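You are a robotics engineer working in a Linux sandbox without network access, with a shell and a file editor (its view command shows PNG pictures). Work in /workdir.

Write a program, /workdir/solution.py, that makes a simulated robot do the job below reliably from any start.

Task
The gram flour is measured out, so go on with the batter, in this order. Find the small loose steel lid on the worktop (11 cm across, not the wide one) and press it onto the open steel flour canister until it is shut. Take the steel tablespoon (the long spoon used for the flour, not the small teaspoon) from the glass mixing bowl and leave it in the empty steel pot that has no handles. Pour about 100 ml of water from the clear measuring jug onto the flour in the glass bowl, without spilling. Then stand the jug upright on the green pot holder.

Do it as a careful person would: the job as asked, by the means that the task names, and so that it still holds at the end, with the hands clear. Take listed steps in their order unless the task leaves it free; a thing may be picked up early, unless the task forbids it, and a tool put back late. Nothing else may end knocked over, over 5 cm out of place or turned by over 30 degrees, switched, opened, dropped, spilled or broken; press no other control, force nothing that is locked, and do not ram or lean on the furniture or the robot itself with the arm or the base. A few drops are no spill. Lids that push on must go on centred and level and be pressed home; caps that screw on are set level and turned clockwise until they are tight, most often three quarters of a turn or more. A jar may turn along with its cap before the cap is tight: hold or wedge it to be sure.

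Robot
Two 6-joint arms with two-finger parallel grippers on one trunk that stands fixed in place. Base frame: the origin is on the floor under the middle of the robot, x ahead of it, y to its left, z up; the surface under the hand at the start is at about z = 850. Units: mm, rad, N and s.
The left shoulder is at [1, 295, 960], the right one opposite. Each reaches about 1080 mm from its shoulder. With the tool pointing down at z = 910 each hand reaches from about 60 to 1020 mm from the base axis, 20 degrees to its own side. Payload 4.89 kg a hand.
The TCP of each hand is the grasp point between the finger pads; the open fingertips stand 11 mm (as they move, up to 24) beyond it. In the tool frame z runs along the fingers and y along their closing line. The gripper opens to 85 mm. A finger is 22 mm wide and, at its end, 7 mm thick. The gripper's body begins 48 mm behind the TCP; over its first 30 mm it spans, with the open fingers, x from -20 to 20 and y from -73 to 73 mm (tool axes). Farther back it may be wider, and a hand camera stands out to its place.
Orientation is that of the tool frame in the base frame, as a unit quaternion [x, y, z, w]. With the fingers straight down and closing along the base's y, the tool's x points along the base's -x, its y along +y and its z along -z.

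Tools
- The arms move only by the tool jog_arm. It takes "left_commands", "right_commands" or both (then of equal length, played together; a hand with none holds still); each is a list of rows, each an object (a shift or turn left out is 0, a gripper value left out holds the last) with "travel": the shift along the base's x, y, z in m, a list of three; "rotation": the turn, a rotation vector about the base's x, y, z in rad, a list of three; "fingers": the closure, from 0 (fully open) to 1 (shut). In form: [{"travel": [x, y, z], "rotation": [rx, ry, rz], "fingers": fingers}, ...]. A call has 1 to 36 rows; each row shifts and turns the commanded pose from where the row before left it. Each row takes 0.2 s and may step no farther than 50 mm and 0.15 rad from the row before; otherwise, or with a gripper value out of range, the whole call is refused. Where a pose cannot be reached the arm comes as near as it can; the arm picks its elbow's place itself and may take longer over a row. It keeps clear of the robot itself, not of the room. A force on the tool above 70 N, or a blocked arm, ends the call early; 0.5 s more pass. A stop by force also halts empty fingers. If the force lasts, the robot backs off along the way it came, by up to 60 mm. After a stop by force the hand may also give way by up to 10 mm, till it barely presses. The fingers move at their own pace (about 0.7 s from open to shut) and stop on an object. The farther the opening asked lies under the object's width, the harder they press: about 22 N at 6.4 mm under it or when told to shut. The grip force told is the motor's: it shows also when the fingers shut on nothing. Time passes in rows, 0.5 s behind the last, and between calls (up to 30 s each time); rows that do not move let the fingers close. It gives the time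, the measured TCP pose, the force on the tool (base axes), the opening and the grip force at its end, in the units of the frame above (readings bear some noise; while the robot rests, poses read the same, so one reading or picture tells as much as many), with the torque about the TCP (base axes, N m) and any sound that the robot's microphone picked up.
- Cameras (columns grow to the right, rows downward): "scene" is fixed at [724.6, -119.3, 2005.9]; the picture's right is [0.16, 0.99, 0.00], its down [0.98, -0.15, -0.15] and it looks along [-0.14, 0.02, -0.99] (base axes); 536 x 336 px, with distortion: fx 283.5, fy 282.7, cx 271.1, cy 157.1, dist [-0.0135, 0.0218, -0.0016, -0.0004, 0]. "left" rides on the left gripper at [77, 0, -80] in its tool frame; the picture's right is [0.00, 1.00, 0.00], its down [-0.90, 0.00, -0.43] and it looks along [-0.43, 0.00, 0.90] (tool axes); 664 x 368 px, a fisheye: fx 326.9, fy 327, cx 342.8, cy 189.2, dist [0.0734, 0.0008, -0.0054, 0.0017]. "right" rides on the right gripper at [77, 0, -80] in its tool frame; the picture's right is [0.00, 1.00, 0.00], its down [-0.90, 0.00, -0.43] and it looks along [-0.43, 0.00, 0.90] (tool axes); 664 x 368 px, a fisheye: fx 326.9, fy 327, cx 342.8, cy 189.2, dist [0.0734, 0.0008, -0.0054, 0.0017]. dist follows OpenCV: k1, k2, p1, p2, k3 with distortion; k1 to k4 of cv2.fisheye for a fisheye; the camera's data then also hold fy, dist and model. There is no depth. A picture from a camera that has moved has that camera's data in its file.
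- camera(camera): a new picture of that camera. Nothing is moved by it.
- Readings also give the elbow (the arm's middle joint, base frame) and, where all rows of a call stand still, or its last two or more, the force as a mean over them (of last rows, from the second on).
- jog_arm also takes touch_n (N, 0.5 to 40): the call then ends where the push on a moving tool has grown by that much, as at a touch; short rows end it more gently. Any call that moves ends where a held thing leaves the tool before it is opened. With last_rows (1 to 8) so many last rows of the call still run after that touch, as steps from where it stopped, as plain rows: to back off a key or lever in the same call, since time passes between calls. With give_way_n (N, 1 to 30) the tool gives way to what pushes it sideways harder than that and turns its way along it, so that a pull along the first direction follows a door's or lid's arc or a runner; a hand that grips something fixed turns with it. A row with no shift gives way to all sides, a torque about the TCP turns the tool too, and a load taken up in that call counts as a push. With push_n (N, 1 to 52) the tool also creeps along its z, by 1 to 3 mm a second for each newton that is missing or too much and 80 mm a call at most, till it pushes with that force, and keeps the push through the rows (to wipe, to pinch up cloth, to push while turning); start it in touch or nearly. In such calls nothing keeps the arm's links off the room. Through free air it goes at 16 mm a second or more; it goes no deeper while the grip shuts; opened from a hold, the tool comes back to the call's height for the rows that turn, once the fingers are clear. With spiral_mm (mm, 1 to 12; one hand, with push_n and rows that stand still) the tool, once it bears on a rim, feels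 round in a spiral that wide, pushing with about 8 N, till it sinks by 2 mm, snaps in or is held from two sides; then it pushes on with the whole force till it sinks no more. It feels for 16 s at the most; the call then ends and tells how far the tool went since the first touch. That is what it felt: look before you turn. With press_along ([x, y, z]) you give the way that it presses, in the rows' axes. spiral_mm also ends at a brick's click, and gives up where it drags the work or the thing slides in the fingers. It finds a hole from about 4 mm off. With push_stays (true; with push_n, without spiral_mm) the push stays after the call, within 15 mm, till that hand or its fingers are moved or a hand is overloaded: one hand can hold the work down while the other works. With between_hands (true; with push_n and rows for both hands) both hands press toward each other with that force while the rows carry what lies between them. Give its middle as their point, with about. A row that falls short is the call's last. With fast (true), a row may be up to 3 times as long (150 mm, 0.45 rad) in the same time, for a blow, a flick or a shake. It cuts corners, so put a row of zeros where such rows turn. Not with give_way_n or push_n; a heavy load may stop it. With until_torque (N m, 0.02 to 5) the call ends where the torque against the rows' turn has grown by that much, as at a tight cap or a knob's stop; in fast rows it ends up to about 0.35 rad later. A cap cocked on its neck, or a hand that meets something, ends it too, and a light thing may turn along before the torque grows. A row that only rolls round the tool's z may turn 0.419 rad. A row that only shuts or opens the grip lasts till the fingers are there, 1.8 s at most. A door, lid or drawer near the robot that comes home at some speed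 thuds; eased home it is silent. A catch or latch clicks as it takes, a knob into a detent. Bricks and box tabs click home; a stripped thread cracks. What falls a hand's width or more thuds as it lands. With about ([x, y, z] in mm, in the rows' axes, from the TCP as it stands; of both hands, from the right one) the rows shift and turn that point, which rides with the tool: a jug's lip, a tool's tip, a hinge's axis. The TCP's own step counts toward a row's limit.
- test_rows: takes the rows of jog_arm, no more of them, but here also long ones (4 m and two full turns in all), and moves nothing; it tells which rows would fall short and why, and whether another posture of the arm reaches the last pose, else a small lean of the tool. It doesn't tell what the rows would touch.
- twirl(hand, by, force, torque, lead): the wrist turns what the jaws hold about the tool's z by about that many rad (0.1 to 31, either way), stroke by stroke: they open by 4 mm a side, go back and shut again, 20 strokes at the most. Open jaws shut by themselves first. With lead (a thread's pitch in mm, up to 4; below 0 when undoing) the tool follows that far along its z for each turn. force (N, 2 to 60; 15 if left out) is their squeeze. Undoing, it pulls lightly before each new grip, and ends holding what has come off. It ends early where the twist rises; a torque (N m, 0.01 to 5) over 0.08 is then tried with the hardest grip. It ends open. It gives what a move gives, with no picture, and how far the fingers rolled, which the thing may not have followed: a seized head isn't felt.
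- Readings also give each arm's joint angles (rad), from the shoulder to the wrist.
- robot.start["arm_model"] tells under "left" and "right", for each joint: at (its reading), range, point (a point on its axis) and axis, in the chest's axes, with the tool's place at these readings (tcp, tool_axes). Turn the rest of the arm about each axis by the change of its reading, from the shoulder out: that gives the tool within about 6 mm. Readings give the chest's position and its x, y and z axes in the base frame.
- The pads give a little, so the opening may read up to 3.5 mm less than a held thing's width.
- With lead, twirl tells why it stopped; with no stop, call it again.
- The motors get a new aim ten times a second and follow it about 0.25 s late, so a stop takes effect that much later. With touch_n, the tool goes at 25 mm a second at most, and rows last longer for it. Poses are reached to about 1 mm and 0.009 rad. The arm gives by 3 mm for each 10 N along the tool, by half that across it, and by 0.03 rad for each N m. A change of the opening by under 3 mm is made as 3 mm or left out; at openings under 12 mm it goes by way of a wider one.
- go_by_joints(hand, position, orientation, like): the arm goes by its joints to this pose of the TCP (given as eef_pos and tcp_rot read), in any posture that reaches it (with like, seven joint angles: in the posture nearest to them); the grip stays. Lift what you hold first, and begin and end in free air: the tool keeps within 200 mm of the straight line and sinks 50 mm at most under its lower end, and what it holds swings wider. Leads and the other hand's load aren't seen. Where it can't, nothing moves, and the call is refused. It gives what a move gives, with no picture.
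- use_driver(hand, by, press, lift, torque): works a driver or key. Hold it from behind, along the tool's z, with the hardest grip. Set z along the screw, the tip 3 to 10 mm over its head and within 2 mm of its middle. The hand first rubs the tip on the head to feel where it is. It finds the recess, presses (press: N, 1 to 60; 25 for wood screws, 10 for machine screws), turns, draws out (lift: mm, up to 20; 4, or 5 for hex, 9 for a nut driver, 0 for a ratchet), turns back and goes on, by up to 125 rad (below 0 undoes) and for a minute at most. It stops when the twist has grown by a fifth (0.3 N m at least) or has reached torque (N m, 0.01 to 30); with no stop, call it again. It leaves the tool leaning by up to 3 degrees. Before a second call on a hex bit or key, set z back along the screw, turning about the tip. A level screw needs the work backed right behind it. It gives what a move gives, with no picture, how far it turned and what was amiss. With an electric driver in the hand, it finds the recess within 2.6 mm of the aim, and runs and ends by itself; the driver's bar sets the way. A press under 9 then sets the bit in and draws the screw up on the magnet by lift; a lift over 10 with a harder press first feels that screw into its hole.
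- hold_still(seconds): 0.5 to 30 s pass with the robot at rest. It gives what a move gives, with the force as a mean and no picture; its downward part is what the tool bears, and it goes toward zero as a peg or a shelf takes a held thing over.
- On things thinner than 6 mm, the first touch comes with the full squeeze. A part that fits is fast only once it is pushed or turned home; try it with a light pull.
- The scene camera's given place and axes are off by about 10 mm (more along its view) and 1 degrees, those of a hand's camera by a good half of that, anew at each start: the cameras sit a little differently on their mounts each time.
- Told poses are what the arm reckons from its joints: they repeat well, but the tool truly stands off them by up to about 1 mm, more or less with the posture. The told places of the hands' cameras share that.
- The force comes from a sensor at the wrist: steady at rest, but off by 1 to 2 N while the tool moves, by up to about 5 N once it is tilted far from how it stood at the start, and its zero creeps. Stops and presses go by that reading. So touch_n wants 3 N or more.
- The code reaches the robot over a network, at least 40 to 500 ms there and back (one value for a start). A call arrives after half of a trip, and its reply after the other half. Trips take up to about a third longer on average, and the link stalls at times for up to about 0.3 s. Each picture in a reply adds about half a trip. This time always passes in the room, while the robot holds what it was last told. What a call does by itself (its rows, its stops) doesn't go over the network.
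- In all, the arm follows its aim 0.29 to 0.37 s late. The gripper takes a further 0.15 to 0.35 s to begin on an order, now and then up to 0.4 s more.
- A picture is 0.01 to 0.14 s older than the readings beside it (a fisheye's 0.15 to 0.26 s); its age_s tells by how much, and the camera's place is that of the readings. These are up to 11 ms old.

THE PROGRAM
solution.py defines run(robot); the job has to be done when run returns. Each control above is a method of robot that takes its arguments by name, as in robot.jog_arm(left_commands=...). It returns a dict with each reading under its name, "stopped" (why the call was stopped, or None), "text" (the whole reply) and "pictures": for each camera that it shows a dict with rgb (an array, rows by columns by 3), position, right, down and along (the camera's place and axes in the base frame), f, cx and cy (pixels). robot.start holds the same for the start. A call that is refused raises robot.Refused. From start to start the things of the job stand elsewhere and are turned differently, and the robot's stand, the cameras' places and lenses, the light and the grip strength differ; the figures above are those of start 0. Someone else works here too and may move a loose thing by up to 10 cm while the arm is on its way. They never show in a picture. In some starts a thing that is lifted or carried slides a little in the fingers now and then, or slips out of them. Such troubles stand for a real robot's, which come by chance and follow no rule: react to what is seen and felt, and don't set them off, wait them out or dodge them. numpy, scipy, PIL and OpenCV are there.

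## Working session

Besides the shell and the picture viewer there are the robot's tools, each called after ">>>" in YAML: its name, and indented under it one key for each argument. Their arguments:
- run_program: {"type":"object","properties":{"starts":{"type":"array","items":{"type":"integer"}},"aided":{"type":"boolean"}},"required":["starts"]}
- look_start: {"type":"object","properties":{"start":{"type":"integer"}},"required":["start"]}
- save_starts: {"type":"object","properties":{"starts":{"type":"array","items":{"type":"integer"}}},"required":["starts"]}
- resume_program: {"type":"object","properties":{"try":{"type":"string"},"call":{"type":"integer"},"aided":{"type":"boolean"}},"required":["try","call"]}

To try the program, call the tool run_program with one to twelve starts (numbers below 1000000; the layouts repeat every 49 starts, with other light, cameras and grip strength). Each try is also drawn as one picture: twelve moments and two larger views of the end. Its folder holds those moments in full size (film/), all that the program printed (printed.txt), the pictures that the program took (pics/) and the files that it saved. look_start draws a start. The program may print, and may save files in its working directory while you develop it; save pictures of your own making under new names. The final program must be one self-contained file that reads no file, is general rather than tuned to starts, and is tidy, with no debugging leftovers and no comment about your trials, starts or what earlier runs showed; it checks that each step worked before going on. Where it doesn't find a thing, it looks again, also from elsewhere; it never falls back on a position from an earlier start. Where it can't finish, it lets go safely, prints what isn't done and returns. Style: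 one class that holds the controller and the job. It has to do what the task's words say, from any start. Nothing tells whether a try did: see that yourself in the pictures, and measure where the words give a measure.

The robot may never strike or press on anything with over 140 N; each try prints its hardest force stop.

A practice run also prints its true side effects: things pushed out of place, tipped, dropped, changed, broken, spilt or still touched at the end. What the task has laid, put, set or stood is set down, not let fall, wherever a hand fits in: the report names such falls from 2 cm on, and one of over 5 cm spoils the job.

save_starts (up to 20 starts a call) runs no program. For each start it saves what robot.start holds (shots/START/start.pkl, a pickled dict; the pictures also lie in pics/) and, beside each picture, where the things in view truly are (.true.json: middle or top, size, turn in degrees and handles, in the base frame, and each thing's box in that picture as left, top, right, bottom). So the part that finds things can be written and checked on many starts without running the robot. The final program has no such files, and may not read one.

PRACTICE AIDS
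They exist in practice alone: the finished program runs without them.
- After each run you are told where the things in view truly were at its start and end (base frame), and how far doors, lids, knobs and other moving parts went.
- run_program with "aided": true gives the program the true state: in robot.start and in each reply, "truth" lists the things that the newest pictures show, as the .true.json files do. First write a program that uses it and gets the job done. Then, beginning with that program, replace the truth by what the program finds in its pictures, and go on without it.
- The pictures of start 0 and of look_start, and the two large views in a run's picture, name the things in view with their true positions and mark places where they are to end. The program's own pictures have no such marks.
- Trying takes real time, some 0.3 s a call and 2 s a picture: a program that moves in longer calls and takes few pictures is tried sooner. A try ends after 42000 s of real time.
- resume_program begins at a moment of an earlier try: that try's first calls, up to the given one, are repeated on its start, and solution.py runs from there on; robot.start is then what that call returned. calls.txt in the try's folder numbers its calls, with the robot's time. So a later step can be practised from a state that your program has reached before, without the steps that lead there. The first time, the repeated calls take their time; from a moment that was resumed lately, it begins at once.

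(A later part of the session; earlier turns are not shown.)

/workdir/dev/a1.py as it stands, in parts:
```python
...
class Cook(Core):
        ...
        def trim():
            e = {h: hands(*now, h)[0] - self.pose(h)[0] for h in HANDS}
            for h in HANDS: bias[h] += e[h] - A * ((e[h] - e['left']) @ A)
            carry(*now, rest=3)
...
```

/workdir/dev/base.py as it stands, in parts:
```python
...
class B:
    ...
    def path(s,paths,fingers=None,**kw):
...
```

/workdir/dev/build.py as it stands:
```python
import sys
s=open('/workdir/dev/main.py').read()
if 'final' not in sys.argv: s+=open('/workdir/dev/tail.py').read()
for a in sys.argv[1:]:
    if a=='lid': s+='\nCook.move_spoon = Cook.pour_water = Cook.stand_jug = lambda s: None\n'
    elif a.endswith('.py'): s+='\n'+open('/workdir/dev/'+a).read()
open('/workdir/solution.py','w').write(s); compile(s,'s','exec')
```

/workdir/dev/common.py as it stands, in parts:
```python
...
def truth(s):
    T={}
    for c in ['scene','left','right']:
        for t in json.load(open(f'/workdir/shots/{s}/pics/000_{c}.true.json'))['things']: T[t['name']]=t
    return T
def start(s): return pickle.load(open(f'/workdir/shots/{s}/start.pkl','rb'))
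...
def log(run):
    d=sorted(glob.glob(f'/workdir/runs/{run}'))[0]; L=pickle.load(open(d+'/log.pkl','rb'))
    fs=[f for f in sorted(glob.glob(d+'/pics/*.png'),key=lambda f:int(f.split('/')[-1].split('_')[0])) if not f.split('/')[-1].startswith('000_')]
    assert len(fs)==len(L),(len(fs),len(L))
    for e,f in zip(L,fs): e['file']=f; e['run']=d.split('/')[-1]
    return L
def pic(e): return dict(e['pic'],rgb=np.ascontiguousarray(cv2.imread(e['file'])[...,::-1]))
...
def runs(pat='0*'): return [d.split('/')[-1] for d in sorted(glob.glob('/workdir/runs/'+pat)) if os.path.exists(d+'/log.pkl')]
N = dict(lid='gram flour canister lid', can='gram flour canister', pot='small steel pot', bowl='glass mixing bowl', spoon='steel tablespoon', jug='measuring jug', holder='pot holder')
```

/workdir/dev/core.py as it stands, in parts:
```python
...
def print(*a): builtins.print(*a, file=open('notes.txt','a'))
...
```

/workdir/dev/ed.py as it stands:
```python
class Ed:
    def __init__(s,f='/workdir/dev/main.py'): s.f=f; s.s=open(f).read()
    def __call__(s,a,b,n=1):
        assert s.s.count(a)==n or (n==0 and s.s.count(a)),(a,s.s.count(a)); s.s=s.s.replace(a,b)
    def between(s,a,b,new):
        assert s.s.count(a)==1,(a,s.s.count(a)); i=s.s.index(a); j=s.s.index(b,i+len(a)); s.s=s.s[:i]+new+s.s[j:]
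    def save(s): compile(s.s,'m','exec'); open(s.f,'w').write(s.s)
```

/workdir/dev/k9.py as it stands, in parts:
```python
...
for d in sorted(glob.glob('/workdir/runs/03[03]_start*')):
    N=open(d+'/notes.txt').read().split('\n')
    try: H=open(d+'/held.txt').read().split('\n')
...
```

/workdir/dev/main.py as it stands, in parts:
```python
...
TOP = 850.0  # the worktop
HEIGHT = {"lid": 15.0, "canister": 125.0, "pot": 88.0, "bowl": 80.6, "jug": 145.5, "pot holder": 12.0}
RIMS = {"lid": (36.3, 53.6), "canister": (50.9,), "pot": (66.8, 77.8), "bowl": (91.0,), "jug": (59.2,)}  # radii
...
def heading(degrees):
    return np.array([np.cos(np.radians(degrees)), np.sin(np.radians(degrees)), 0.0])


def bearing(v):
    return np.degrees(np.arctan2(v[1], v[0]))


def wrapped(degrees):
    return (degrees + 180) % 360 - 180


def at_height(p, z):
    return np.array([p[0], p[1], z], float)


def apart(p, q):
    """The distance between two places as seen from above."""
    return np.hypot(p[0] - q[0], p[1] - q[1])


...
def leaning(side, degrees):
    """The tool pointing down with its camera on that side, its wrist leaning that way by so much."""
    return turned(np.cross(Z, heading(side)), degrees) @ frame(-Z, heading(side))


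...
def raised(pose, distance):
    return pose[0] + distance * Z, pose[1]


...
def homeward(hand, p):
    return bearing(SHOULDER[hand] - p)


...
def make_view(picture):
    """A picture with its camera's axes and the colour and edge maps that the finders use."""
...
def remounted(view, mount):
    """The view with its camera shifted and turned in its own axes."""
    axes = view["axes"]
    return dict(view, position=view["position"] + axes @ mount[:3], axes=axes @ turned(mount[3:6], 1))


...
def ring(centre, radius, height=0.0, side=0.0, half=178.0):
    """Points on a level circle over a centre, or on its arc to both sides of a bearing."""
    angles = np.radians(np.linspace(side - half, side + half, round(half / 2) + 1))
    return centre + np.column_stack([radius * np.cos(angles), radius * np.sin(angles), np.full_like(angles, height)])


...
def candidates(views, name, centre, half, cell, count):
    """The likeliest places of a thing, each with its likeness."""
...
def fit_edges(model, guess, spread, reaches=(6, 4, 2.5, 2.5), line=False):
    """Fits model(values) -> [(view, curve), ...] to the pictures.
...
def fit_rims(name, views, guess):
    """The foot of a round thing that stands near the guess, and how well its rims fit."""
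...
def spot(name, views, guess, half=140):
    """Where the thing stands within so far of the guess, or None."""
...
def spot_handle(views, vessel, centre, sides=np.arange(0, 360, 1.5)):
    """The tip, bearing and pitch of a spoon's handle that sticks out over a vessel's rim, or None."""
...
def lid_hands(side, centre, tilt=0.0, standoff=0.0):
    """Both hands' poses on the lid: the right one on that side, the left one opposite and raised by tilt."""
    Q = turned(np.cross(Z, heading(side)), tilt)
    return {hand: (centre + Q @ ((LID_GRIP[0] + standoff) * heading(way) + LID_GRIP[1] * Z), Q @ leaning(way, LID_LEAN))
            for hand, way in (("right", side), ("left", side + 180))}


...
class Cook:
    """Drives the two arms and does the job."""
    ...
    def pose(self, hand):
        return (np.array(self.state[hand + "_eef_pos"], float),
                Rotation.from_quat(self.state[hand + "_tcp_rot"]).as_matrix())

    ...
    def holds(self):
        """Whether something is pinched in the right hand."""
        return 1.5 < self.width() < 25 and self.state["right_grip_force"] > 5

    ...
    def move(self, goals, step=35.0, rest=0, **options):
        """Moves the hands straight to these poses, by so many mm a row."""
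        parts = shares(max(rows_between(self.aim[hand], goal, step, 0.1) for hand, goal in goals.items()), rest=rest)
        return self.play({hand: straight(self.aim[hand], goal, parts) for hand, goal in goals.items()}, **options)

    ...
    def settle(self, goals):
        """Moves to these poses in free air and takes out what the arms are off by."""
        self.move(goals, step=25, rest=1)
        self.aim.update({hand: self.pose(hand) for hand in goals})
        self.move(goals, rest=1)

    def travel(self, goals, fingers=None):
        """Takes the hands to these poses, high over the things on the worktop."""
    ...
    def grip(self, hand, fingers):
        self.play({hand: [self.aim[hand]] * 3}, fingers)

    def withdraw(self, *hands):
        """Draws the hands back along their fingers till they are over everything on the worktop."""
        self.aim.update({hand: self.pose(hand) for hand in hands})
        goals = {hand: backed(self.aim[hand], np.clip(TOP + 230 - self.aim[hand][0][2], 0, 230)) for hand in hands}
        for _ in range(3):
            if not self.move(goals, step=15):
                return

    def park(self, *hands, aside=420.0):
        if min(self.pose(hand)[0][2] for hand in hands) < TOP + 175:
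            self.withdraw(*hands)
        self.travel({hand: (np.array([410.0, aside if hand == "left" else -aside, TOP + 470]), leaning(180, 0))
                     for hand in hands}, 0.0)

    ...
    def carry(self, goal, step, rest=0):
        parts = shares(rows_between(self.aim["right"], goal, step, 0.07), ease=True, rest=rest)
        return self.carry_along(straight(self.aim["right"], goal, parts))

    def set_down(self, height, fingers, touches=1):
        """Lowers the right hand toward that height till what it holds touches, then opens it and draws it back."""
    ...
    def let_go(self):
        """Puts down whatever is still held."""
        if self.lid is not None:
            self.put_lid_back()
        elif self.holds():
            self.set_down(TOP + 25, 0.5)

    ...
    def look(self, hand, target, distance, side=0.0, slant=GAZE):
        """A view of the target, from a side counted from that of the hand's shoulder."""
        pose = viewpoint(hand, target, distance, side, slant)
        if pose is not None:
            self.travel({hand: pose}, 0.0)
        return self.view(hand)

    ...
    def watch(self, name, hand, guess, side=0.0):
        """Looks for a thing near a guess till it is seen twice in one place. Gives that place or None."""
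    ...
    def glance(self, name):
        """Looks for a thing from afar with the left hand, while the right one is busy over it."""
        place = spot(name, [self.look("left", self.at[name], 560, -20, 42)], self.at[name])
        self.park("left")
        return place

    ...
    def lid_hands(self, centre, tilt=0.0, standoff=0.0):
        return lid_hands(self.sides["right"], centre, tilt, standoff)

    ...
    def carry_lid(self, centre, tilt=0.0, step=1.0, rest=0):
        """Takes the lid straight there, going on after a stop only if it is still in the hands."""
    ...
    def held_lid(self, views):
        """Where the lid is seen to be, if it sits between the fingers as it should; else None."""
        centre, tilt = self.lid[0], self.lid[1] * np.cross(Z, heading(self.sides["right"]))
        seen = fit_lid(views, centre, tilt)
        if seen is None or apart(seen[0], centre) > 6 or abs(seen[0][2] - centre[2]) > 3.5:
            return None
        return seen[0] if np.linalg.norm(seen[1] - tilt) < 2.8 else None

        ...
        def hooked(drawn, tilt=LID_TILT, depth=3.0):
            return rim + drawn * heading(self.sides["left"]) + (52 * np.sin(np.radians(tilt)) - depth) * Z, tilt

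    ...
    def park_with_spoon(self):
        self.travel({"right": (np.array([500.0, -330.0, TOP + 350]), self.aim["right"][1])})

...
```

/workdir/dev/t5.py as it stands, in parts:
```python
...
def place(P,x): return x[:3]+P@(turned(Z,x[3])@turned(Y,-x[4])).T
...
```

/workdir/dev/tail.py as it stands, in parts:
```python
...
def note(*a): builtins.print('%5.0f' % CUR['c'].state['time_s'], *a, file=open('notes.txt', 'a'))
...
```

```bash
cd /workdir/dev; cat > /tmp/e1.py <<'EOF'
import sys; sys.path.insert(0,'/workdir/dev')
from ed import Ed
rep=Ed()
rep('''LEAST = {"lid": (1.1, 0.55), "canister": (0.6, 0.6), "pot": (0.85, 0.4),''','''LEAST = {"lid": (1.1, 0.55), "canister": (0.5, 0.6), "pot": (0.75, 0.42),''')
rep('''                return False
        if not (self.carry_lid(*hooked(9, 0, 4), rest=2)''','''                return False
            for hand, (p, _) in self.lid_hands(*self.lid).items():
                self.trim[hand][2] += 0.6 * (p[2] - self.pose(hand)[0][2])
        if not (self.carry_lid(*hooked(9, 0, 4), rest=2)''')
rep.between('''            lid, before = self.held_lid(views), self.at["canister"]
''','''        return None

    def load''','''            lid, before = self.held_lid(views), self.at["canister"]
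            canister, quality = fit_mouth(views, before)
            if lid is None or quality < 0.42:
                return None
            self.at["canister"] = canister
            if quality > 0.5 and apart(canister, before) < 4:
                return canister + HEIGHT["canister"] * Z + self.lid[0] - lid
''')
rep('''def handle_outline(''','''def fit_mouth(views, guess):
    """The canister's foot, from the parts of its rim that show beside the lid held over it, and how well they fit."""
    def arcs(x):
        return [(view, ring(at_height(x, TOP), RIMS["canister"][0], HEIGHT["canister"],
                            bearing(view["position"] - guess), 124)) for view in views]

    starts = [guess] + [place for _, place in candidates(views, "canister", guess, 140, 1.25, 2)]
    foot, quality = max((fit_edges(arcs, start[:2], (5, 5), line=True) for start in starts), key=lambda fit: fit[1])
    return at_height(foot, TOP), quality


def handle_outline(''')
rep.between('''        for _ in range(4):
            pot = self.at["pot"]
''','''        else:
            return False
        if not self.carry(raised(over, -115)''','''        confirmed = False
        for _ in range(5):
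            pot = self.at["pot"]

            def merit(side):
                room = min(apart(pot + 110 * heading(side), self.at[name]) for name in ("canister", "pot holder"))
                return min(room, 150) - 0.1 * abs(wrapped(side - homeward("right", pot)))

            side = max(range(-180, 180, 10), key=merit)
            over = (pot + 97 * heading(side) + 280 * Z, leaning(side, lean - 10))
            self.travel({"right": over})
            self.settle({"right": over})
            view = self.view("right")
            seen, quality = fit_rims("pot", [view], pot)
            if quality > 0.42 and apart(seen, pot) < 4:
                break
            seen = spot("pot", [view], pot)
            if seen is None and confirmed:
                break
            if seen is None:
                self.park_with_spoon()
                seen = self.watch("pot", "left", pot)
                self.park("left")
                confirmed = seen is not None and apart(seen, pot) < 6
            self.at["pot"] = pot if seen is None else seen
''')
rep.save()
EOF
python3 /tmp/e1.py; cat common.py | head -60; cat w2.py | head -40
```

```text
import json,glob,pickle,numpy as np,cv2
def truth(s):
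    T={}
    for c in ['scene','left','right']:
        for t in json.load(open(f'/workdir/shots/{s}/pics/000_{c}.true.json'))['things']: T[t['name']]=t
    return T
def start(s): return pickle.load(open(f'/workdir/shots/{s}/start.pkl','rb'))
def montage(ims,cols,path,scale=1):
    h=max(i.shape[0] for i in ims); w=max(i.shape[1] for i in ims)
    rows=(len(ims)+cols-1)//cols
    M=np.zeros((rows*h,cols*w,3),np.uint8)
    for k,i in enumerate(ims):
        if i.ndim==2: i=np.dstack([i]*3)
        M[k//cols*h:k//cols*h+i.shape[0],k%cols*w:k%cols*w+i.shape[1]]=i
    if scale!=1: M=cv2.resize(M,None,fx=scale,fy=scale,interpolation=cv2.INTER_CUBIC)
    cv2.imwrite(path,M[...,::-1])
def load(run,name):
    return pickle.load(open(glob.glob(f'/workdir/runs/{run}*/**/{name}.pkl',recursive=True)[0],'rb'))
from scipy.spatial.transform import Rotation as Rot
np.set_printoptions(precision=2, suppress=True, linewidth=160)
def project(p,P):
    P=np.asarray(P,float); d=P-p['position']
    x,y,z=d@p['right'],d@p['down'],d@p['along']; k=p['dist']
    if p['model']=='fisheye':
        r=np.hypot(x,y)+1e-9; t=np.arctan2(r,z); t2=t*t
        s=t*(1+t2*(k[0]+t2*(k[1]+t2*(k[2]+t2*k[3]))))/r
        u,v=x*s,y*s
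    else:
        x,y=x/z,y/z; r2=x*x+y*y; s=1+r2*(k[0]+r2*(k[1]+r2*k[4]))
        u=x*s+2*k[2]*x*y+k[3]*(r2+2*x*x); v=y*s+k[2]*(r2+2*y*y)+2*k[3]*x*y
    return np.stack([p['f']*u+p['cx'],p['fy']*v+p['cy']],-1)
def ray(p,uv):
    uv=np.asarray(uv,float).reshape(-1,1,2); K=np.array([[p['f'],0,p['cx']],[0,p['fy'],p['cy']],[0,0,1]])
    if p['model']=='fisheye': n=cv2.fisheye.undistortPoints(uv,K,np.array(p['dist'],float))
    else: n=cv2.undistortPoints(uv,K,np.array(p['dist'],float))
    n=n.reshape(-1,2); d=n[:,:1]*p['right']+n[:,1:]*p['down']+p['along']
    return d/np.linalg.norm(d,axis=1,keepdims=True)
def onplane(p,uv,z):
    d=ray(p,uv); return p['position']+d*((z-p['position'][2])/d[:,2:])
def tri(obs):
    A=np.zeros((3,3)); b=np.zeros(3)
    for p,uv in obs:
        d=ray(p,uv)[0]; M=np.eye(3)-np.outer(d,d); A+=M; b+=M@p['position']
    return np.linalg.solve(A,b)
def ortho(p,c,half,z,res=0.5):
    g=np.arange(-half,half,res)+res/2
    X,Y=np.meshgrid(c[0]+g,c[1]+g,indexing='ij')
    uv=project(p,np.stack([X,Y,np.full_like(X,z)],-1)).astype(np.float32)
    return cv2.remap(p['rgb'],uv[...,0],uv[...,1],cv2.INTER_CUBIC)
def circle(c,r,z,n=72):
    a=np.linspace(0,2*np.pi,n); return np.stack([c[0]+r*np.cos(a),c[1]+r*np.sin(a),np.full(n,z)],-1)
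def big(p,k=2,gamma=1):
    im=cv2.resize(p['rgb'],None,fx=k,fy=k,interpolation=cv2.INTER_CUBIC)
    return np.ascontiguousarray((255*(im/255.)**gamma).astype(np.uint8))
def dots(im,p,P,k=2,col=(0,255,0)):
    for u,v in project(p,np.reshape(P,(-1,3))): cv2.circle(im,(int(((u+.5)*k-.5)*16),int(((v+.5)*k-.5)*16)),14,col,-1,cv2.LINE_AA,4)
def log(run):
    d=sorted(glob.glob(f'/workdir/runs/{run}'))[0]; L=pickle.load(open(d+'/log.pkl','rb'))
    fs=[f for f in sorted(glob.glob(d+'/pics/*.png'),key=lambda f:int(f.split('/')[-1].split('_')[0])) if not f.split('/')[-1].startswith('000_')]
    assert len(fs)==len(L),(len(fs),len(L))
import sys; sys.path.insert(0,'/workdir/dev')
from common import *
import main as m
from multiprocessing import Pool
cv2.setNumThreads(1)
NM={'lid':N['lid'],'canister':N['can'],'pot':N['pot'],'bowl':N['bowl'],'jug':N['jug'],'pot holder':N['holder']}
def one(r):
    try: L=log(r)
    except AssertionError: return []
    out=[]; seen={}
    for e in L:
        if not e['tag'].endswith('watch/look') or not e['truth']: continue
        p=e['pic']; hit=p['position']+p['along']*(900-p['position'][2])/p['along'][2]
        c={n:np.array(e['truth'][t]['centre'],float) for n,t in NM.items() if t in e['truth']}
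        tag=e['tag']; ok={'calibrate':['canister'],'take_lid':['canister','lid'],'take_spoon':['bowl'],'lay_spoon':['pot'],'find':['pot','pot holder'],'pour_water':['bowl','jug'],'stand_jug':['jug','pot holder']}[tag.split('/')[0]]
        c={n:x for n,x in c.items() if n in ok}
        if not c: continue
        n=min(c,key=lambda n:np.linalg.norm(m.project(dict(p,axes=np.column_stack([p['right'],p['down'],p['along']])),c[n])-[340,150]))
        key=(tag.split('/')[0],n,e['cam'],c[n][2]>930); seen[key]=seen.get(key,0)+1
        if seen[key]!=2: continue
        v=m.remounted(m.make_view(pic(e)),e['mount']); g=m.at_height(c[n],862 if key[3] and n=='jug' else 850)
        C=m.candidates([v],n,g,140,1.25,3); good=[x for x in C if m.apart(x[1],g)<30]; bad=[x for x in C if m.apart(x[1],g)>=30]
        q=lambda x: m.fit_rims(n,[v],x[1])[1] if n in m.RIMS else 1.0
        rgb=v['rgb'].reshape(-1,3).astype(float); br=rgb[rgb.mean(1)>np.percentile(rgb.mean(1),90)].mean(0)
        out.append((n+('*' if key[3] and n=='jug' else ''),r,key[0],good[0][0] if good else -9,q(good[0]) if good else 0,bad[0][0],q(bad[0]),br[2]/br[0]))
    return out
if __name__=='__main__':
    R=sum(Pool().map(one,[r for r in runs('0[234]*') if r[:3] in ('023','029','030','038','040')]),[])
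    for n in list(NM)+['jug*']:
        S=[x for x in R if x[0]==n]; print(n,len(S),m.LEAST[n.strip('*')],'median %.2f %.2f'%(np.median([x[3] for x in S]),np.median([x[4] for x in S])))
        f=lambda x:'%s %.2f q%.2f c%.2f'%(x[1].replace('_start',':'),x[3],x[4],x[7])
        print('   low score:','; '.join(f(x) for x in sorted(S,key=lambda x:x[3])[:4])); print('   low qual :','; '.join(f(x) for x in sorted(S,key=lambda x:x[4])[:4]))
        print('   decoys   :','; '.join('%.2f q%.2f'%x[5:7] for x in sorted(S,key=lambda x:-x[5])[:5]))
```

```bash
cd /workdir/dev; sed -n 60,80p common.py; cat > w3.py <<'EOF'
import sys; sys.path.insert(0,'/workdir/dev')
from common import *
import main as m
from multiprocessing import Pool
cv2.setNumThreads(1)
def one(r):
    try: L=log(r)
    except Exception: return []
    out=[]
    for i,e in enumerate(L):
        if not e['truth']: continue
        V=lambda e: m.remounted(m.make_view(pic(e)),e['mount'])
        if e['tag'].endswith('aim_lid') and e['cam']=='left':
            t=np.array(L[i+1]['truth'][N['can']]['centre'],float)
            views=[V(e),V(L[i+1])]
            c,q=m.fit_mouth(views,e['at']['canister'])
            out.append(('mouth',r,i,m.apart(c,t),q,m.apart(e['at']['canister'],t)))
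        if e['tag']=='lay_spoon':
            t=np.array(e['truth'][N['pot']]['centre'],float); v=V(e)
            c,q=m.fit_rims('pot',[v],e['at']['pot'])
            out.append(('pot',r,i,m.apart(c,t),q,m.apart(e['at']['pot'],t)))
            for d in ((12,0),(0,-20),(-35,20),(0,70)):
                g=m.at_height(t+[*d,0],850); c,q=m.fit_rims('pot',[v],g); out.append(('off',r,i,m.apart(c,g),q,m.apart(g,t)))
    return out
if __name__=='__main__':
    R=sum(Pool().map(one,[r for r in runs('0[234]*') if r[:3] in ('029','030','038','040')]),[])
    f=lambda x:'%s#%d e%.1f q%.2f b%.0f'%(x[1].replace('_start',':'),*x[2:])
    for n in ('mouth','pot'):
        S=[x for x in R if x[0]==n]; print(n,len(S))
        print(' err ',[f(x) for x in sorted(S,key=lambda x:-x[3])[:5]])
        print(' qual',[f(x) for x in sorted(S,key=lambda x:x[4])[:5]])
        print(' moved',[f(x) for x in sorted(S,key=lambda x:-x[5])[:6]])
    S=[x for x in R if x[0]=='off' and x[3]<4]; print('false stay',len(S),[f(x) for x in sorted(S,key=lambda x:-x[4])[:5]])
EOF
python3 w3.py
```

```text
    assert len(fs)==len(L),(len(fs),len(L))
    for e,f in zip(L,fs): e['file']=f; e['run']=d.split('/')[-1]
    return L
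def pic(e): return dict(e['pic'],rgb=np.ascontiguousarray(cv2.imread(e['file'])[...,::-1]))
import os
def runs(pat='0*'): return [d.split('/')[-1] for d in sorted(glob.glob('/workdir/runs/'+pat)) if os.path.exists(d+'/log.pkl')]
N = dict(lid='gram flour canister lid', can='gram flour canister', pot='small steel pot', bowl='glass mixing bowl', spoon='steel tablespoon', jug='measuring jug', holder='pot holder')
mouth 59
 err  ['030:48#27 e61.8 q0.07 b2', '040:457#22 e2.4 q0.54 b2', '029:32#25 e2.2 q0.66 b1', '030:30#23 e2.1 q0.68 b2', '030:32#23 e2.1 q0.69 b2']
 qual ['030:48#27 e61.8 q0.07 b2', '040:457#22 e2.4 q0.54 b2', '029:14#23 e1.7 q0.55 b2', '038:156#22 e0.2 q0.56 b2', '040:422#22 e1.4 q0.57 b1']
 moved ['040:401#26 e0.7 q0.68 b6', '030:11#23 e1.8 q0.67 b4', '029:36#25 e1.8 q0.74 b3', '029:36#29 e1.5 q0.72 b3', '030:32#23 e2.1 q0.69 b2', '030:30#23 e2.1 q0.68 b2']
pot 51
 err  ['040:17#36 e4.2 q0.70 b3', '030:37#37 e4.2 q0.60 b3', '029:39#37 e3.9 q0.65 b2', '029:37#64 e3.8 q0.62 b2', '038:311#36 e3.7 q0.60 b3']
 qual ['038:61#64 e3.2 q0.52 b2', '038:364#36 e2.5 q0.56 b1', '040:486#42 e3.3 q0.57 b1', '040:5#36 e3.1 q0.58 b2', '040:486#39 e3.7 q0.58 b1']
 moved ['030:37#37 e4.2 q0.60 b3', '038:311#36 e3.7 q0.60 b3', '040:17#36 e4.2 q0.70 b3', '040:422#36 e3.6 q0.60 b3', '029:17#37 e3.3 q0.62 b3', '029:5#37 e3.4 q0.60 b3']
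false stay 97 ['040:422#36 e3.5 q0.36 b20', '038:364#36 e4.0 q0.35 b12', '030:20#37 e1.1 q0.34 b12', '038:156#36 e2.3 q0.34 b12', '038:92#36 e2.3 q0.33 b12']
```

```bash
cd /workdir/runs; for r in 023 029 030 033 038 040; do for d in ${r}_start*; do grep -HE "take_spoon .*= None|take_lid .*= False|take_jug .*= False|lay_spoon .*= False|MOVED" $d/notes.txt 2>/dev/null | grep -v "MOVED gram" | cut -c1-150; done; done | sed 's#/notes.txt##' | head -60
```

```text
023_start20:  174 > take_lid #36  = False T[449, 308, 860] y-100 t1  
029_start36:  339 MOVED glass mixing bowl [1003.0, -31.0, 890.0] [1006.0, -28.0, 890.0]
029_start36:  349 MOVED used soup spoon [1029.0, 133.0, 869.0] [1017.0, 114.0, 869.0]
029_start36:  351 MOVED chopped onion bowl [800.0, 200.0, 868.0] [797.0, 202.0, 868.0]
029_start37:  167 > take_lid #36  = False T[488, 309, 868] y-90 t1  
033_start58:  190 > take_lid #34  = False   
033_start58:  219 > take_lid #40  = False   
033_start97:  453 > take_jug #75  = False  w37.2 
033_start97:  478 > take_jug #85  = False  w37.7 
033_start97:  503 > take_jug #95  = False  w37.2 
038_start61:   81 > take_lid #19  = False T[440, 310, 859] y-90 t0  
038_start61:  118 > take_lid #26  = False T[440, 310, 859] y-90 t0  
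038_start61:  154 > take_lid #33  = False T[440, 310, 859] y-90 t0  
038_start61:  191 > take_lid #40  = False T[440, 310, 859] y-90 t0  
040_start486:  322 > lay_spoon #47  = False T[538, -287, 1144] y-128 t30 w16.4 
040_start486:  381 > take_spoon #53  = None T[555, -271, 860] y-134 t22 w47.2 
040_start486:  408 > take_spoon #59  = None T[555, -271, 860] y-134 t22 w47.2 
040_start486:  435 > take_spoon #65  = None T[555, -271, 860] y-134 t22 w47.2 
040_start486:  461 > take_spoon #71  = None T[555, -271, 860] y-134 t22 w47.2 
```

```bash
cd /workdir/runs; python3 - <<'EOF'
import glob,re,numpy as np
for f in sorted(glob.glob('0*/notes.txt')):
    for l in open(f):
        if 'MOVED' in l:
            v=re.findall(r'\[([^\]]*)\]',l)
            try: a,b=[np.array([float(x) for x in s.replace(',',' ').split()]) for s in v[:2]]
            except Exception: continue
            if np.linalg.norm((a-b)[:2])>25: print(f.split('/')[0],l.strip()[:130])
EOF
ls 040_start5; cat 040_start5/printed.txt | head; ls -d 0*_start5 0*_start17
```

```text
020_start17 MOVED 106.9 small steel pot [386.0, -76.0, 894.0] [458.0, -71.0, 894.0] -7.0 -7.0 0
020_start5 MOVED 140.9 small steel pot [480.0, -60.0, 894.0] [515.0, -58.0, 894.0] -90.0 -90.0 0
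calls.txt
film
film.png
held.txt
lid.txt
log.pkl
notes.txt
pics
printed.txt
solution.py
Poured about 115 ml.
020_start17
020_start5
029_start17
029_start5
040_start17
040_start5
```

```bash
cd /workdir/dev; python3 - <<'EOF'
from common import *
import glob,pickle
for r in runs('0[234]*'):
    if r[:3] not in ('023','029','030','038','040'): continue
    L=pickle.load(open(f'/workdir/runs/{r}/log.pkl','rb'))
    if not L or not L[-1]['truth']: continue
    s=int(r.split('start')[1]); T=truth(s%49)
    o=[]
    for n in ('can','pot','bowl','holder'):
        if N[n] in T and N[n] in L[-1]['truth']:
            d=np.linalg.norm((np.array(T[N[n]]['centre'])-L[-1]['truth'][N[n]]['centre'])[:2])
            if d>15: o.append((n,int(d)))
    for n in ('lid','jug'):
        f=[e['truth'][N[n]]['centre'] for e in L if N[n] in e['truth'] and (n=='lid' and 'take_lid/find' in e['tag'] or n=='jug' and 'locate_jug' in e['tag'])]
        if f and N[n] in T:
            d=np.linalg.norm((np.array(T[N[n]]['centre'])-f[0 if n=='jug' else 2])[:2])
            if d>15: o.append((n,int(d)))
    if o: print(r,o)
EOF
```

```text
040_start401 [('can', 20)]
```

```bash
cd /workdir/runs; grep -n -B6 -A3 "MOVED" 020_start17/notes.txt | cut -c1-160; grep -n -B4 -A3 "MOVED" 020_start5/notes.txt | cut -c1-160; grep -E "^ *[0-9]+" 020_start17/calls.txt | head -3; awk '{print}' 020_start17/calls.txt | sed -n 40,52p | cut -c1-140
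```

```text
1:MOVED 71.8 gram flour canister lid [440.0, 310.0, 859.0] [445.0, 305.0, 859.0] -90.0 -89.0 0
2-   lidheld [ 1. -1.  0.] t 0 sq11
3-   lidhigh [0. 0. 1.] t 0 sq11
4-   lidup [0. 1. 0.] t 5 sq10
5:MOVED 106.9 small steel pot [386.0, -76.0, 894.0] [458.0, -71.0, 894.0] -7.0 -7.0 0
6-   liddown [0. 0. 1.] t 0 sq11
7-   lidfree [ 0.  0. -4.] t 0 sq-1
8-TEXT ['heard: snap']
1:MOVED 88.3 gram flour canister lid [490.0, 310.0, 859.0] [486.0, 305.0, 859.0] -90.0 -90.0 0
2-   lidheld [0. 0. 0.] t 0 sq13
3-   lidhigh [ 0.  0. -1.] t 1 sq17
4-   lidup [ 0. -0. -2.] t 3 sq16
5-   liddown [-1. -1. -2.] t 1 sq16
6:MOVED 140.9 small steel pot [480.0, -60.0, 894.0] [515.0, -58.0, 894.0] -90.0 -90.0 0
7-STOP 140.9 stopped in row 5 (right hand): the held thing left the tool; the comma
8:MOVED 142.4 small steel pot [515.0, -58.0, 894.0] [533.0, -56.0, 894.0] -90.0 -90.0 0
9-   lidfree [-1. -1. -4.] t 0 sq-0
10-TEXT ['heard: snap']
11-short left 20 [0.394, 0.087, 0.0, 1.808, 1.894, 1.569, -1.874]
1 1.8 s jog_arm
2 1.9 s camera
3 2.0 s camera
40 63.8 s jog_arm
41 63.9 s camera
42 64.1 s camera
43 66.2 s jog_arm
44 67.4 s jog_arm
45 67.5 s camera
46 69.6 s jog_arm
47 71.8 s jog_arm
48 73.5 s jog_arm
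49 74.9 s jog_arm
50 76.7 s jog_arm
51 78.1 s jog_arm
52 79.4 s jog_arm
```

```bash
cd /workdir/dev; python3 - <<'EOF'
from common import *
import pickle
for s in (5,17):
    T=truth(s); print(s,'can',T[N['can']]['centre'],'pot',T[N['pot']]['centre'])
    L=pickle.load(open(f'/workdir/runs/020_start{s}/log.pkl','rb'))
    for e in L[:40]:
        r=e.get('read') or {}
        t=e['truth'].get(N['pot']) if isinstance(e['truth'],dict) else None
        if r and t: print('  ',e['tag'],round(r['time_s']),r['right_eef_pos'],'d %.0f %.0f'%(np.linalg.norm(np.array(r['right_eef_pos'])-t['centre']),np.linalg.norm(np.array(r['left_eef_pos'])-t['centre'])),t['centre'])
EOF
```

```text
5 can [480.0, 103.0, 912.0] pot [480.0, -60.0, 894.0]
   survey 2 [419.8, -229.6, 1319.9] d 462 519 [480.0, -60.0, 894.0]
   survey 2 [419.8, -229.6, 1319.9] d 462 519 [480.0, -60.0, 894.0]
   survey 2 [419.8, -229.6, 1319.9] d 462 519 [480.0, -60.0, 894.0]
   holder 9 [470.4, -254.9, 1154.2] d 325 619 [480.0, -60.0, 894.0]
   calib 14 [490.1, 115.8, 1189.2] d 344 619 [480.0, -60.0, 894.0]
   calib 20 [493.8, 91.5, 1079.0] d 240 619 [480.0, -60.0, 894.0]
   calib 28 [468.2, 113.3, 1079.1] d 254 619 [480.0, -60.0, 894.0]
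   calib 34 [488.4, 113.1, 1070.6] d 247 619 [480.0, -60.0, 894.0]
   calib 44 [400.1, -330.2, 1300.0] d 494 333 [480.0, -60.0, 894.0]
   calib 50 [400.0, -330.2, 1300.0] d 494 237 [480.0, -60.0, 894.0]
   calib 58 [400.1, -330.2, 1300.0] d 494 254 [480.0, -60.0, 894.0]
   calib 64 [400.0, -330.2, 1300.0] d 494 236 [480.0, -60.0, 894.0]
   lid 70 [400.1, -330.1, 1300.0] d 494 394 [480.0, -60.0, 894.0]
   lidhover 78 [441.8, 252.1, 1000.2] d 332 444 [480.0, -60.0, 894.0]
   lidhover 78 [441.8, 252.1, 1000.2] d 332 444 [480.0, -60.0, 894.0]
   lidlow 83 [443.2, 253.3, 903.9] d 316 426 [480.0, -60.0, 894.0]
   lidheld 103 [447.9, 260.2, 880.7] d 322 415 [480.0, -60.0, 894.0]
   lidheld 103 [447.9, 260.2, 880.7] d 322 415 [480.0, -60.0, 894.0]
   lidhigh 113 [441.7, 56.6, 1099.2] d 239 296 [480.0, -60.0, 894.0]
   lidhigh 113 [441.7, 56.6, 1099.2] d 239 296 [480.0, -60.0, 894.0]
   lidup 122 [444.5, 60.9, 1010.9] d 172 244 [480.0, -60.0, 894.0]
   lidup 122 [444.5, 60.9, 1010.9] d 172 244 [480.0, -60.0, 894.0]
   liddown 138 [438.4, 53.6, 989.4] d 154 231 [480.0, -60.0, 894.0]
   liddown 138 [438.4, 53.6, 989.4] d 154 231 [480.0, -60.0, 894.0]
   lidfree 145 [431.9, 45.6, 1118.9] d 267 308 [533.0, -56.0, 894.0]
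   lidfree 145 [431.9, 45.6, 1118.9] d 267 308 [533.0, -56.0, 894.0]
   lidshut 169 [399.9, -330.1, 1300.0] d 508 290 [533.0, -56.0, 894.0]
   pot 180 [546.4, -46.2, 1151.8] d 258 624 [533.0, -56.0, 894.0]
   bowl 184 [883.2, -106.9, 1152.5] d 438 624 [533.0, -56.0, 894.0]
   spoon 189 [875.1, -129.8, 1096.3] d 404 624 [533.0, -56.0, 894.0]
   spoon 195 [880.8, -160.7, 1094.9] d 415 624 [533.0, -56.0, 894.0]
   spoonhover 200 [859.5, -147.8, 1037.9] d 368 624 [533.0, -56.0, 894.0]
   spoongrip 209 [859.4, -147.8, 957.1] d 345 624 [533.0, -56.0, 894.0]
   spoonlift 216 [846.0, -154.9, 1081.9] d 378 624 [533.0, -56.0, 894.0]
   spoonover 221 [444.4, -88.2, 1100.4] d 227 624 [533.0, -56.0, 894.0]
   spoonside 221 [444.4, -88.2, 1100.4] d 227 624 [533.0, -56.0, 894.0]
   spoondown 229 [444.8, -88.5, 957.4] d 113 624 [533.0, -56.0, 894.0]
   potspoon 238 [547.6, -50.4, 1151.3] d 258 625 [533.0, -56.0, 894.0]
   jug 243 [727.7, -264.7, 1189.3] d 411 625 [533.0, -56.0, 894.0]
   jug 248 [768.2, -269.4, 1126.3] d 393 624 [533.0, -56.0, 894.0]
17 can [442.0, 104.0, 912.0] pot [386.0, -76.0, 894.0]
   survey 2 [419.7, -230.1, 1320.0] d 454 525 [386.0, -76.0, 894.0]
   survey 2 [419.7, -230.1, 1320.0] d 454 525 [386.0, -76.0, 894.0]
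   survey 2 [419.7, -230.1, 1320.0] d 454 525 [386.0, -76.0, 894.0]
   holder 7 [407.0, -316.2, 1153.6] d 354 626 [386.0, -76.0, 894.0]
   calib 11 [452.2, 117.9, 1188.5] d 359 626 [386.0, -76.0, 894.0]
   calib 16 [456.2, 93.8, 1078.2] d 260 626 [386.0, -76.0, 894.0]
   calib 22 [426.9, 115.3, 1078.3] d 269 626 [386.0, -76.0, 894.0]
   calib 27 [449.7, 115.6, 1071.5] d 269 626 [386.0, -76.0, 894.0]
   calib 36 [400.0, -330.3, 1299.7] d 479 346 [386.0, -76.0, 894.0]
   calib 40 [400.0, -330.1, 1299.7] d 479 253 [386.0, -76.0, 894.0]
   calib 47 [400.0, -330.1, 1299.7] d 479 275 [386.0, -76.0, 894.0]
   calib 52 [400.0, -330.1, 1299.7] d 479 256 [386.0, -76.0, 894.0]
   lid 56 [400.0, -330.1, 1299.7] d 479 415 [386.0, -76.0, 894.0]
   lidhover 64 [482.4, 249.0, 1000.0] d 355 460 [386.0, -76.0, 894.0]
   lidhover 64 [482.4, 249.0, 1000.0] d 355 460 [386.0, -76.0, 894.0]
   lidlow 67 [482.6, 248.4, 903.5] d 339 442 [386.0, -76.0, 894.0]
   lidheld 81 [480.7, 254.3, 881.5] d 344 432 [386.0, -76.0, 894.0]
   lidheld 81 [480.7, 254.3, 881.5] d 344 432 [386.0, -76.0, 894.0]
   lidhigh 89 [476.1, 52.9, 1098.7] d 258 308 [386.0, -76.0, 894.0]
   lidhigh 89 [476.1, 52.9, 1098.7] d 258 308 [386.0, -76.0, 894.0]
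   lidup 96 [473.7, 57.9, 1011.4] d 199 258 [386.0, -76.0, 894.0]
   lidup 96 [473.7, 57.9, 1011.4] d 199 258 [386.0, -76.0, 894.0]
   liddown 109 [478.9, 51.1, 990.0] d 157 247 [458.0, -71.0, 894.0]
   liddown 109 [478.9, 51.1, 990.0] d 157 247 [458.0, -71.0, 894.0]
   lidfree 113 [483.2, 43.1, 1121.1] d 255 328 [458.0, -71.0, 894.0]
   lidfree 113 [483.2, 43.1, 1121.1] d 255 328 [458.0, -71.0, 894.0]
   lidshut 135 [397.7, -328.9, 1301.4] d 486 295 [458.0, -71.0, 894.0]
   pot 141 [470.5, -60.2, 1151.9] d 258 625 [458.0, -71.0, 894.0]
   bowl 145 [845.4, -104.4, 1156.4] d 469 625 [458.0, -71.0, 894.0]
   spoon 149 [833.2, -132.5, 1096.0] d 431 625 [458.0, -71.0, 894.0]
   spoon 154 [836.1, -137.9, 1096.2] d 434 625 [458.0, -71.0, 894.0]
   spoonhover 157 [809.8, -147.7, 1037.9] d 388 625 [458.0, -71.0, 894.0]
   spoongrip 164 [809.4, -147.8, 957.3] d 365 625 [458.0, -71.0, 894.0]
   spoonlift 170 [795.8, -155.2, 1081.9] d 396 625 [458.0, -71.0, 894.0]
   spoonover 174 [386.0, -131.7, 1100.2] d 227 625 [458.0, -71.0, 894.0]
   spoonside 174 [386.0, -131.7, 1100.2] d 227 625 [458.0, -71.0, 894.0]
   spoondown 180 [385.8, -131.5, 957.3] d 113 625 [458.0, -71.0, 894.0]
   potspoon 187 [470.7, -60.8, 1151.3] d 258 625 [458.0, -71.0, 894.0]
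   jug 191 [677.8, -265.4, 1189.5] d 416 625 [458.0, -71.0, 894.0]
   jug 195 [717.9, -270.2, 1126.0] d 401 625 [458.0, -71.0, 894.0]
```

```bash
cd /workdir/runs; python3 - <<'EOF'
import glob,re,numpy as np
# last rows of the descent before release: depth reached and load
for f in sorted(glob.glob('03[38]*/lid.txt')+glob.glob('040*/lid.txt')):
    R=[]
    for l in open(f):
        v=re.findall(r'\[([^\]]*)\]',l); v=[np.array([float(x) for x in s.split()]) for s in v]
        z=int(re.search(r' z(\d+)',l).group(1)); R.append((l.split()[1],z,z+(v[0][2]+v[1][2])/2-15.5,v[2][2]+v[3][2]))
    i=max(k for k,r in enumerate(R) if r[0].startswith('true_up'))
    print(f.split('/')[0].replace('_start',':'),' '.join('%.0f:%.1f'%(r[2],r[3]-R[i][3]) for r in R[i+1:]),end=' | ')
EOF
```

```text
033:53 978:0.4 979:0.7 970:0.9 969:0.9 962:7.2 | 033:58 976:-0.8 977:-0.1 968:-1.2 968:-1.2 962:9.9 | 033:61 978:0.0 978:-0.5 971:11.0 971:-1.0 969:-1.3 964:14.1 | 033:65 977:0.0 977:-0.9 968:0.8 968:0.8 962:13.0 | 033:67 978:-0.8 978:-1.4 969:1.1 968:0.5 961:9.8 | 033:70 977:-0.2 976:-0.7 967:-0.2 966:-0.3 961:14.5 | 033:76 976:1.3 976:-0.5 967:0.3 967:0.0 961:13.0 | 033:83 978:0.4 978:0.0 969:0.1 970:-0.2 962:7.4 | 033:85 978:1.5 979:0.9 970:1.0 970:1.1 962:6.2 | 033:89 978:0.6 978:-0.1 968:0.7 968:0.6 961:7.4 | 033:92 975:0.3 975:0.5 966:-0.6 966:-0.5 960:15.4 | 033:97 977:1.8 978:0.6 969:0.5 968:0.4 962:12.5 | 038:156 967:1.1 964:0.6 962:8.7 | 038:303 967:0.0 964:0.4 962:8.7 | 038:311 967:-0.3 964:-0.1 961:6.2 | 038:327 968:0.7 965:0.9 962:4.0 | 038:339 967:1.0 964:0.7 961:5.5 | 038:350 967:0.3 964:-0.3 961:1.5 961:7.6 | 038:364 966:0.1 963:0.1 962:14.0 | 038:378 967:-0.1 964:-0.2 962:6.9 | 038:61 967:0.5 964:0.9 961:7.7 | 038:65 967:0.7 964:0.2 962:7.5 | 038:92 965:-0.2 962:0.4 961:11.9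 | 038:97 966:0.7 963:0.9 961:8.7 | 040:17 967:-0.7 964:0.7 962:8.1 | 040:401 967:0.5 964:0.5 962:5.8 | 040:413 966:-0.2 963:-1.2 962:9.0 | 040:422 967:-0.2 964:0.4 962:5.4 | 040:436 967:0.3 964:0.2 961:3.2 | 040:445 966:0.2 964:-0.4 961:6.1 | 040:457 967:0.5 964:0.1 962:10.1 | 040:468 967:0.3 964:0.2 961:5.9 | 040:479 968:0.7 966:0.0 962:4.0 | 040:486 967:0.1 964:0.7 962:9.6 | 040:499 966:0.1 962:0.1 961:8.8 | 040:5 968:0.7 965:-0.2 962:3.6 | 
```

```bash
cd /workdir/dev; cat > /tmp/e2.py <<'EOF'
import sys; sys.path.insert(0,'/workdir/dev')
from ed import Ed
rep=Ed()
rep('''            if self.snapped or self.load() > free + (3 if depth > 10 else 8):
                break
        return True
''','''            if self.snapped or self.load() > free + (3 if depth > 10 else 8):
                return True
        return False
''')
rep("then lowers it till it is felt to bear. False if an edge met the rim.","then lowers it till it is felt to bear. False if an edge met the rim, or nothing was felt.")
rep.between('''    def set_down(self''','''    def let_go(''','''    def touch_down(self, height, touches=1):
        """Lowers the right hand toward that height till what it holds touches."""
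        low = (at_height(self.aim["right"][0], height), self.aim["right"][1])
        for _ in range(touches):
            if not (self.holds() and self.move({"right": low}, step=3, touch_n=4)):
                break

    def release(self, fingers):
        self.grip("right", fingers)
        self.withdraw("right")

''')
rep('''            self.set_down(TOP + 25, 0.5)
''','''            self.touch_down(TOP + 25)
            self.release(0.5)
''')
rep('''        self.set_down(self.at["jug"][2] + grip[0][2] - 3, 0.56, touches=2)
''','''        self.touch_down(self.at["jug"][2] + grip[0][2] - 3, touches=2)
        self.release(0.56)
''')
rep('''        self.set_down(standing[0][2] - 3, 0.62, touches=2)
''','''        self.touch_down(standing[0][2] - 3, touches=2)
        self.release(0.62)
''')
rep('''    def find(self, name, hand, decoys=()):''','''    def has_moved(self, name, seen, by):
        """Whether the thing is seen that far from where it was; if so, notes its new place."""
        moved = seen is not None and apart(seen, self.at[name]) > by
        if moved:
            self.at[name] = seen
        return moved

    def find(self, name, hand, decoys=()):''')
rep.between('''    def lay_spoon(self, lean):''','''    # The jug
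''','''    def lay_spoon(self, lean):
        """Stands the spoon's bowl in the pot with the handle over the rim, and checks that it stays there."""
        def merit(side):
            room = min(apart(pot + 110 * heading(side), self.at[name]) for name in ("canister", "pot holder"))
            return min(room, 150) - 0.1 * abs(wrapped(side - homeward("right", pot)))

        for _ in range(5):
            pot = self.at["pot"]
            side = max(range(-180, 180, 10), key=merit)
            over = (pot + 97 * heading(side) + 280 * Z, leaning(side, lean - 10))
            self.travel({"right": over})
            self.settle({"right": over})
            seen = spot("pot", [self.view("right")], pot)
            if self.has_moved("pot", self.glance("pot") if seen is None else seen, 5):
                continue
            if not self.carry(raised(over, -115), step=20):
                return False
            self.touch_down(over[0][2] - 195)
            if not self.has_moved("pot", self.glance("pot"), 15):
                self.release(0.5)
                return self.spoon_in_pot(side)
            self.carry(over, step=15)
        return False

    def spoon_in_pot(self, side):
        """Whether the handle is seen to stick out of the pot, on that side or else on any."""
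        for turns, spread in (((-35, 35), 45), ((-60, 0, 60), 180)):
            pot = self.find("pot", "right")
            target, way = pot + 60 * heading(side) + 90 * Z, wrapped(side - homeward("right", pot))
            views = [self.look("right", target, 210 + spread / 1.5, way + turn, 25) for turn in turns]
            if spot_handle(views, "pot", pot, side + np.arange(-spread, spread, 1.5)) is not None:
                return True
        return False

''')
rep('''            seen = self.glance(onto) if onto else None
            if seen is not None and apart(seen, goal) > 15:
                goal = at_height(seen, goal[2])
''','''            if onto and self.has_moved(onto, self.glance(onto), 15):
                goal = at_height(self.at[onto], goal[2])
''')
rep.save()
EOF
python3 /tmp/e2.py; grep -n "set_down\|park_with_spoon" main.py tail.py
cat > x9.py <<'EOF'
# stale-knowledge harness: shifts what the program believes, as if the thing had been moved after it was seen
import zlib
RNG = None; DONE = set()
def off(self, name, lo=35, hi=100):
    global RNG
    if RNG is None: RNG = np.random.default_rng(zlib.crc32(str(self.at['canister'].round(1)).encode()))
    if name in DONE: return np.zeros(3)
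    DONE.add(name); d = RNG.uniform(lo, hi) * heading(RNG.uniform(0, 360)); note('FAKE', name, d); return d
_find, _seat, _loc, _lay = Cook.find, Cook.seat_lid, Cook.locate_jug, Cook.lay_spoon
def find(self, name, hand, decoys=()):
    p = _find(self, name, hand, decoys); who = traceback.extract_stack()[-2].name
    if (name, who) in (('lid', 'take_lid'), ('bowl', 'pour_water'), ('pot holder', 'stand_jug')):
        self.at[name] = p = p + off(self, name)
    return p
def seat_lid(self):
    self.at['canister'] = self.at['canister'] + off(self, 'canister'); return _seat(self)
def lay_spoon(self, lean):
    self.at['pot'] = self.at['pot'] + off(self, 'pot'); return _lay(self, lean)
def locate_jug(self, aside=0.0):
    r = _loc(self, aside); self.at['jug'] = self.at['jug'] + off(self, 'jug'); return r
Cook.find, Cook.seat_lid, Cook.locate_jug, Cook.lay_spoon = find, seat_lid, locate_jug, lay_spoon
EOF
python3 build.py x9.py
```

```text
(no output)
```

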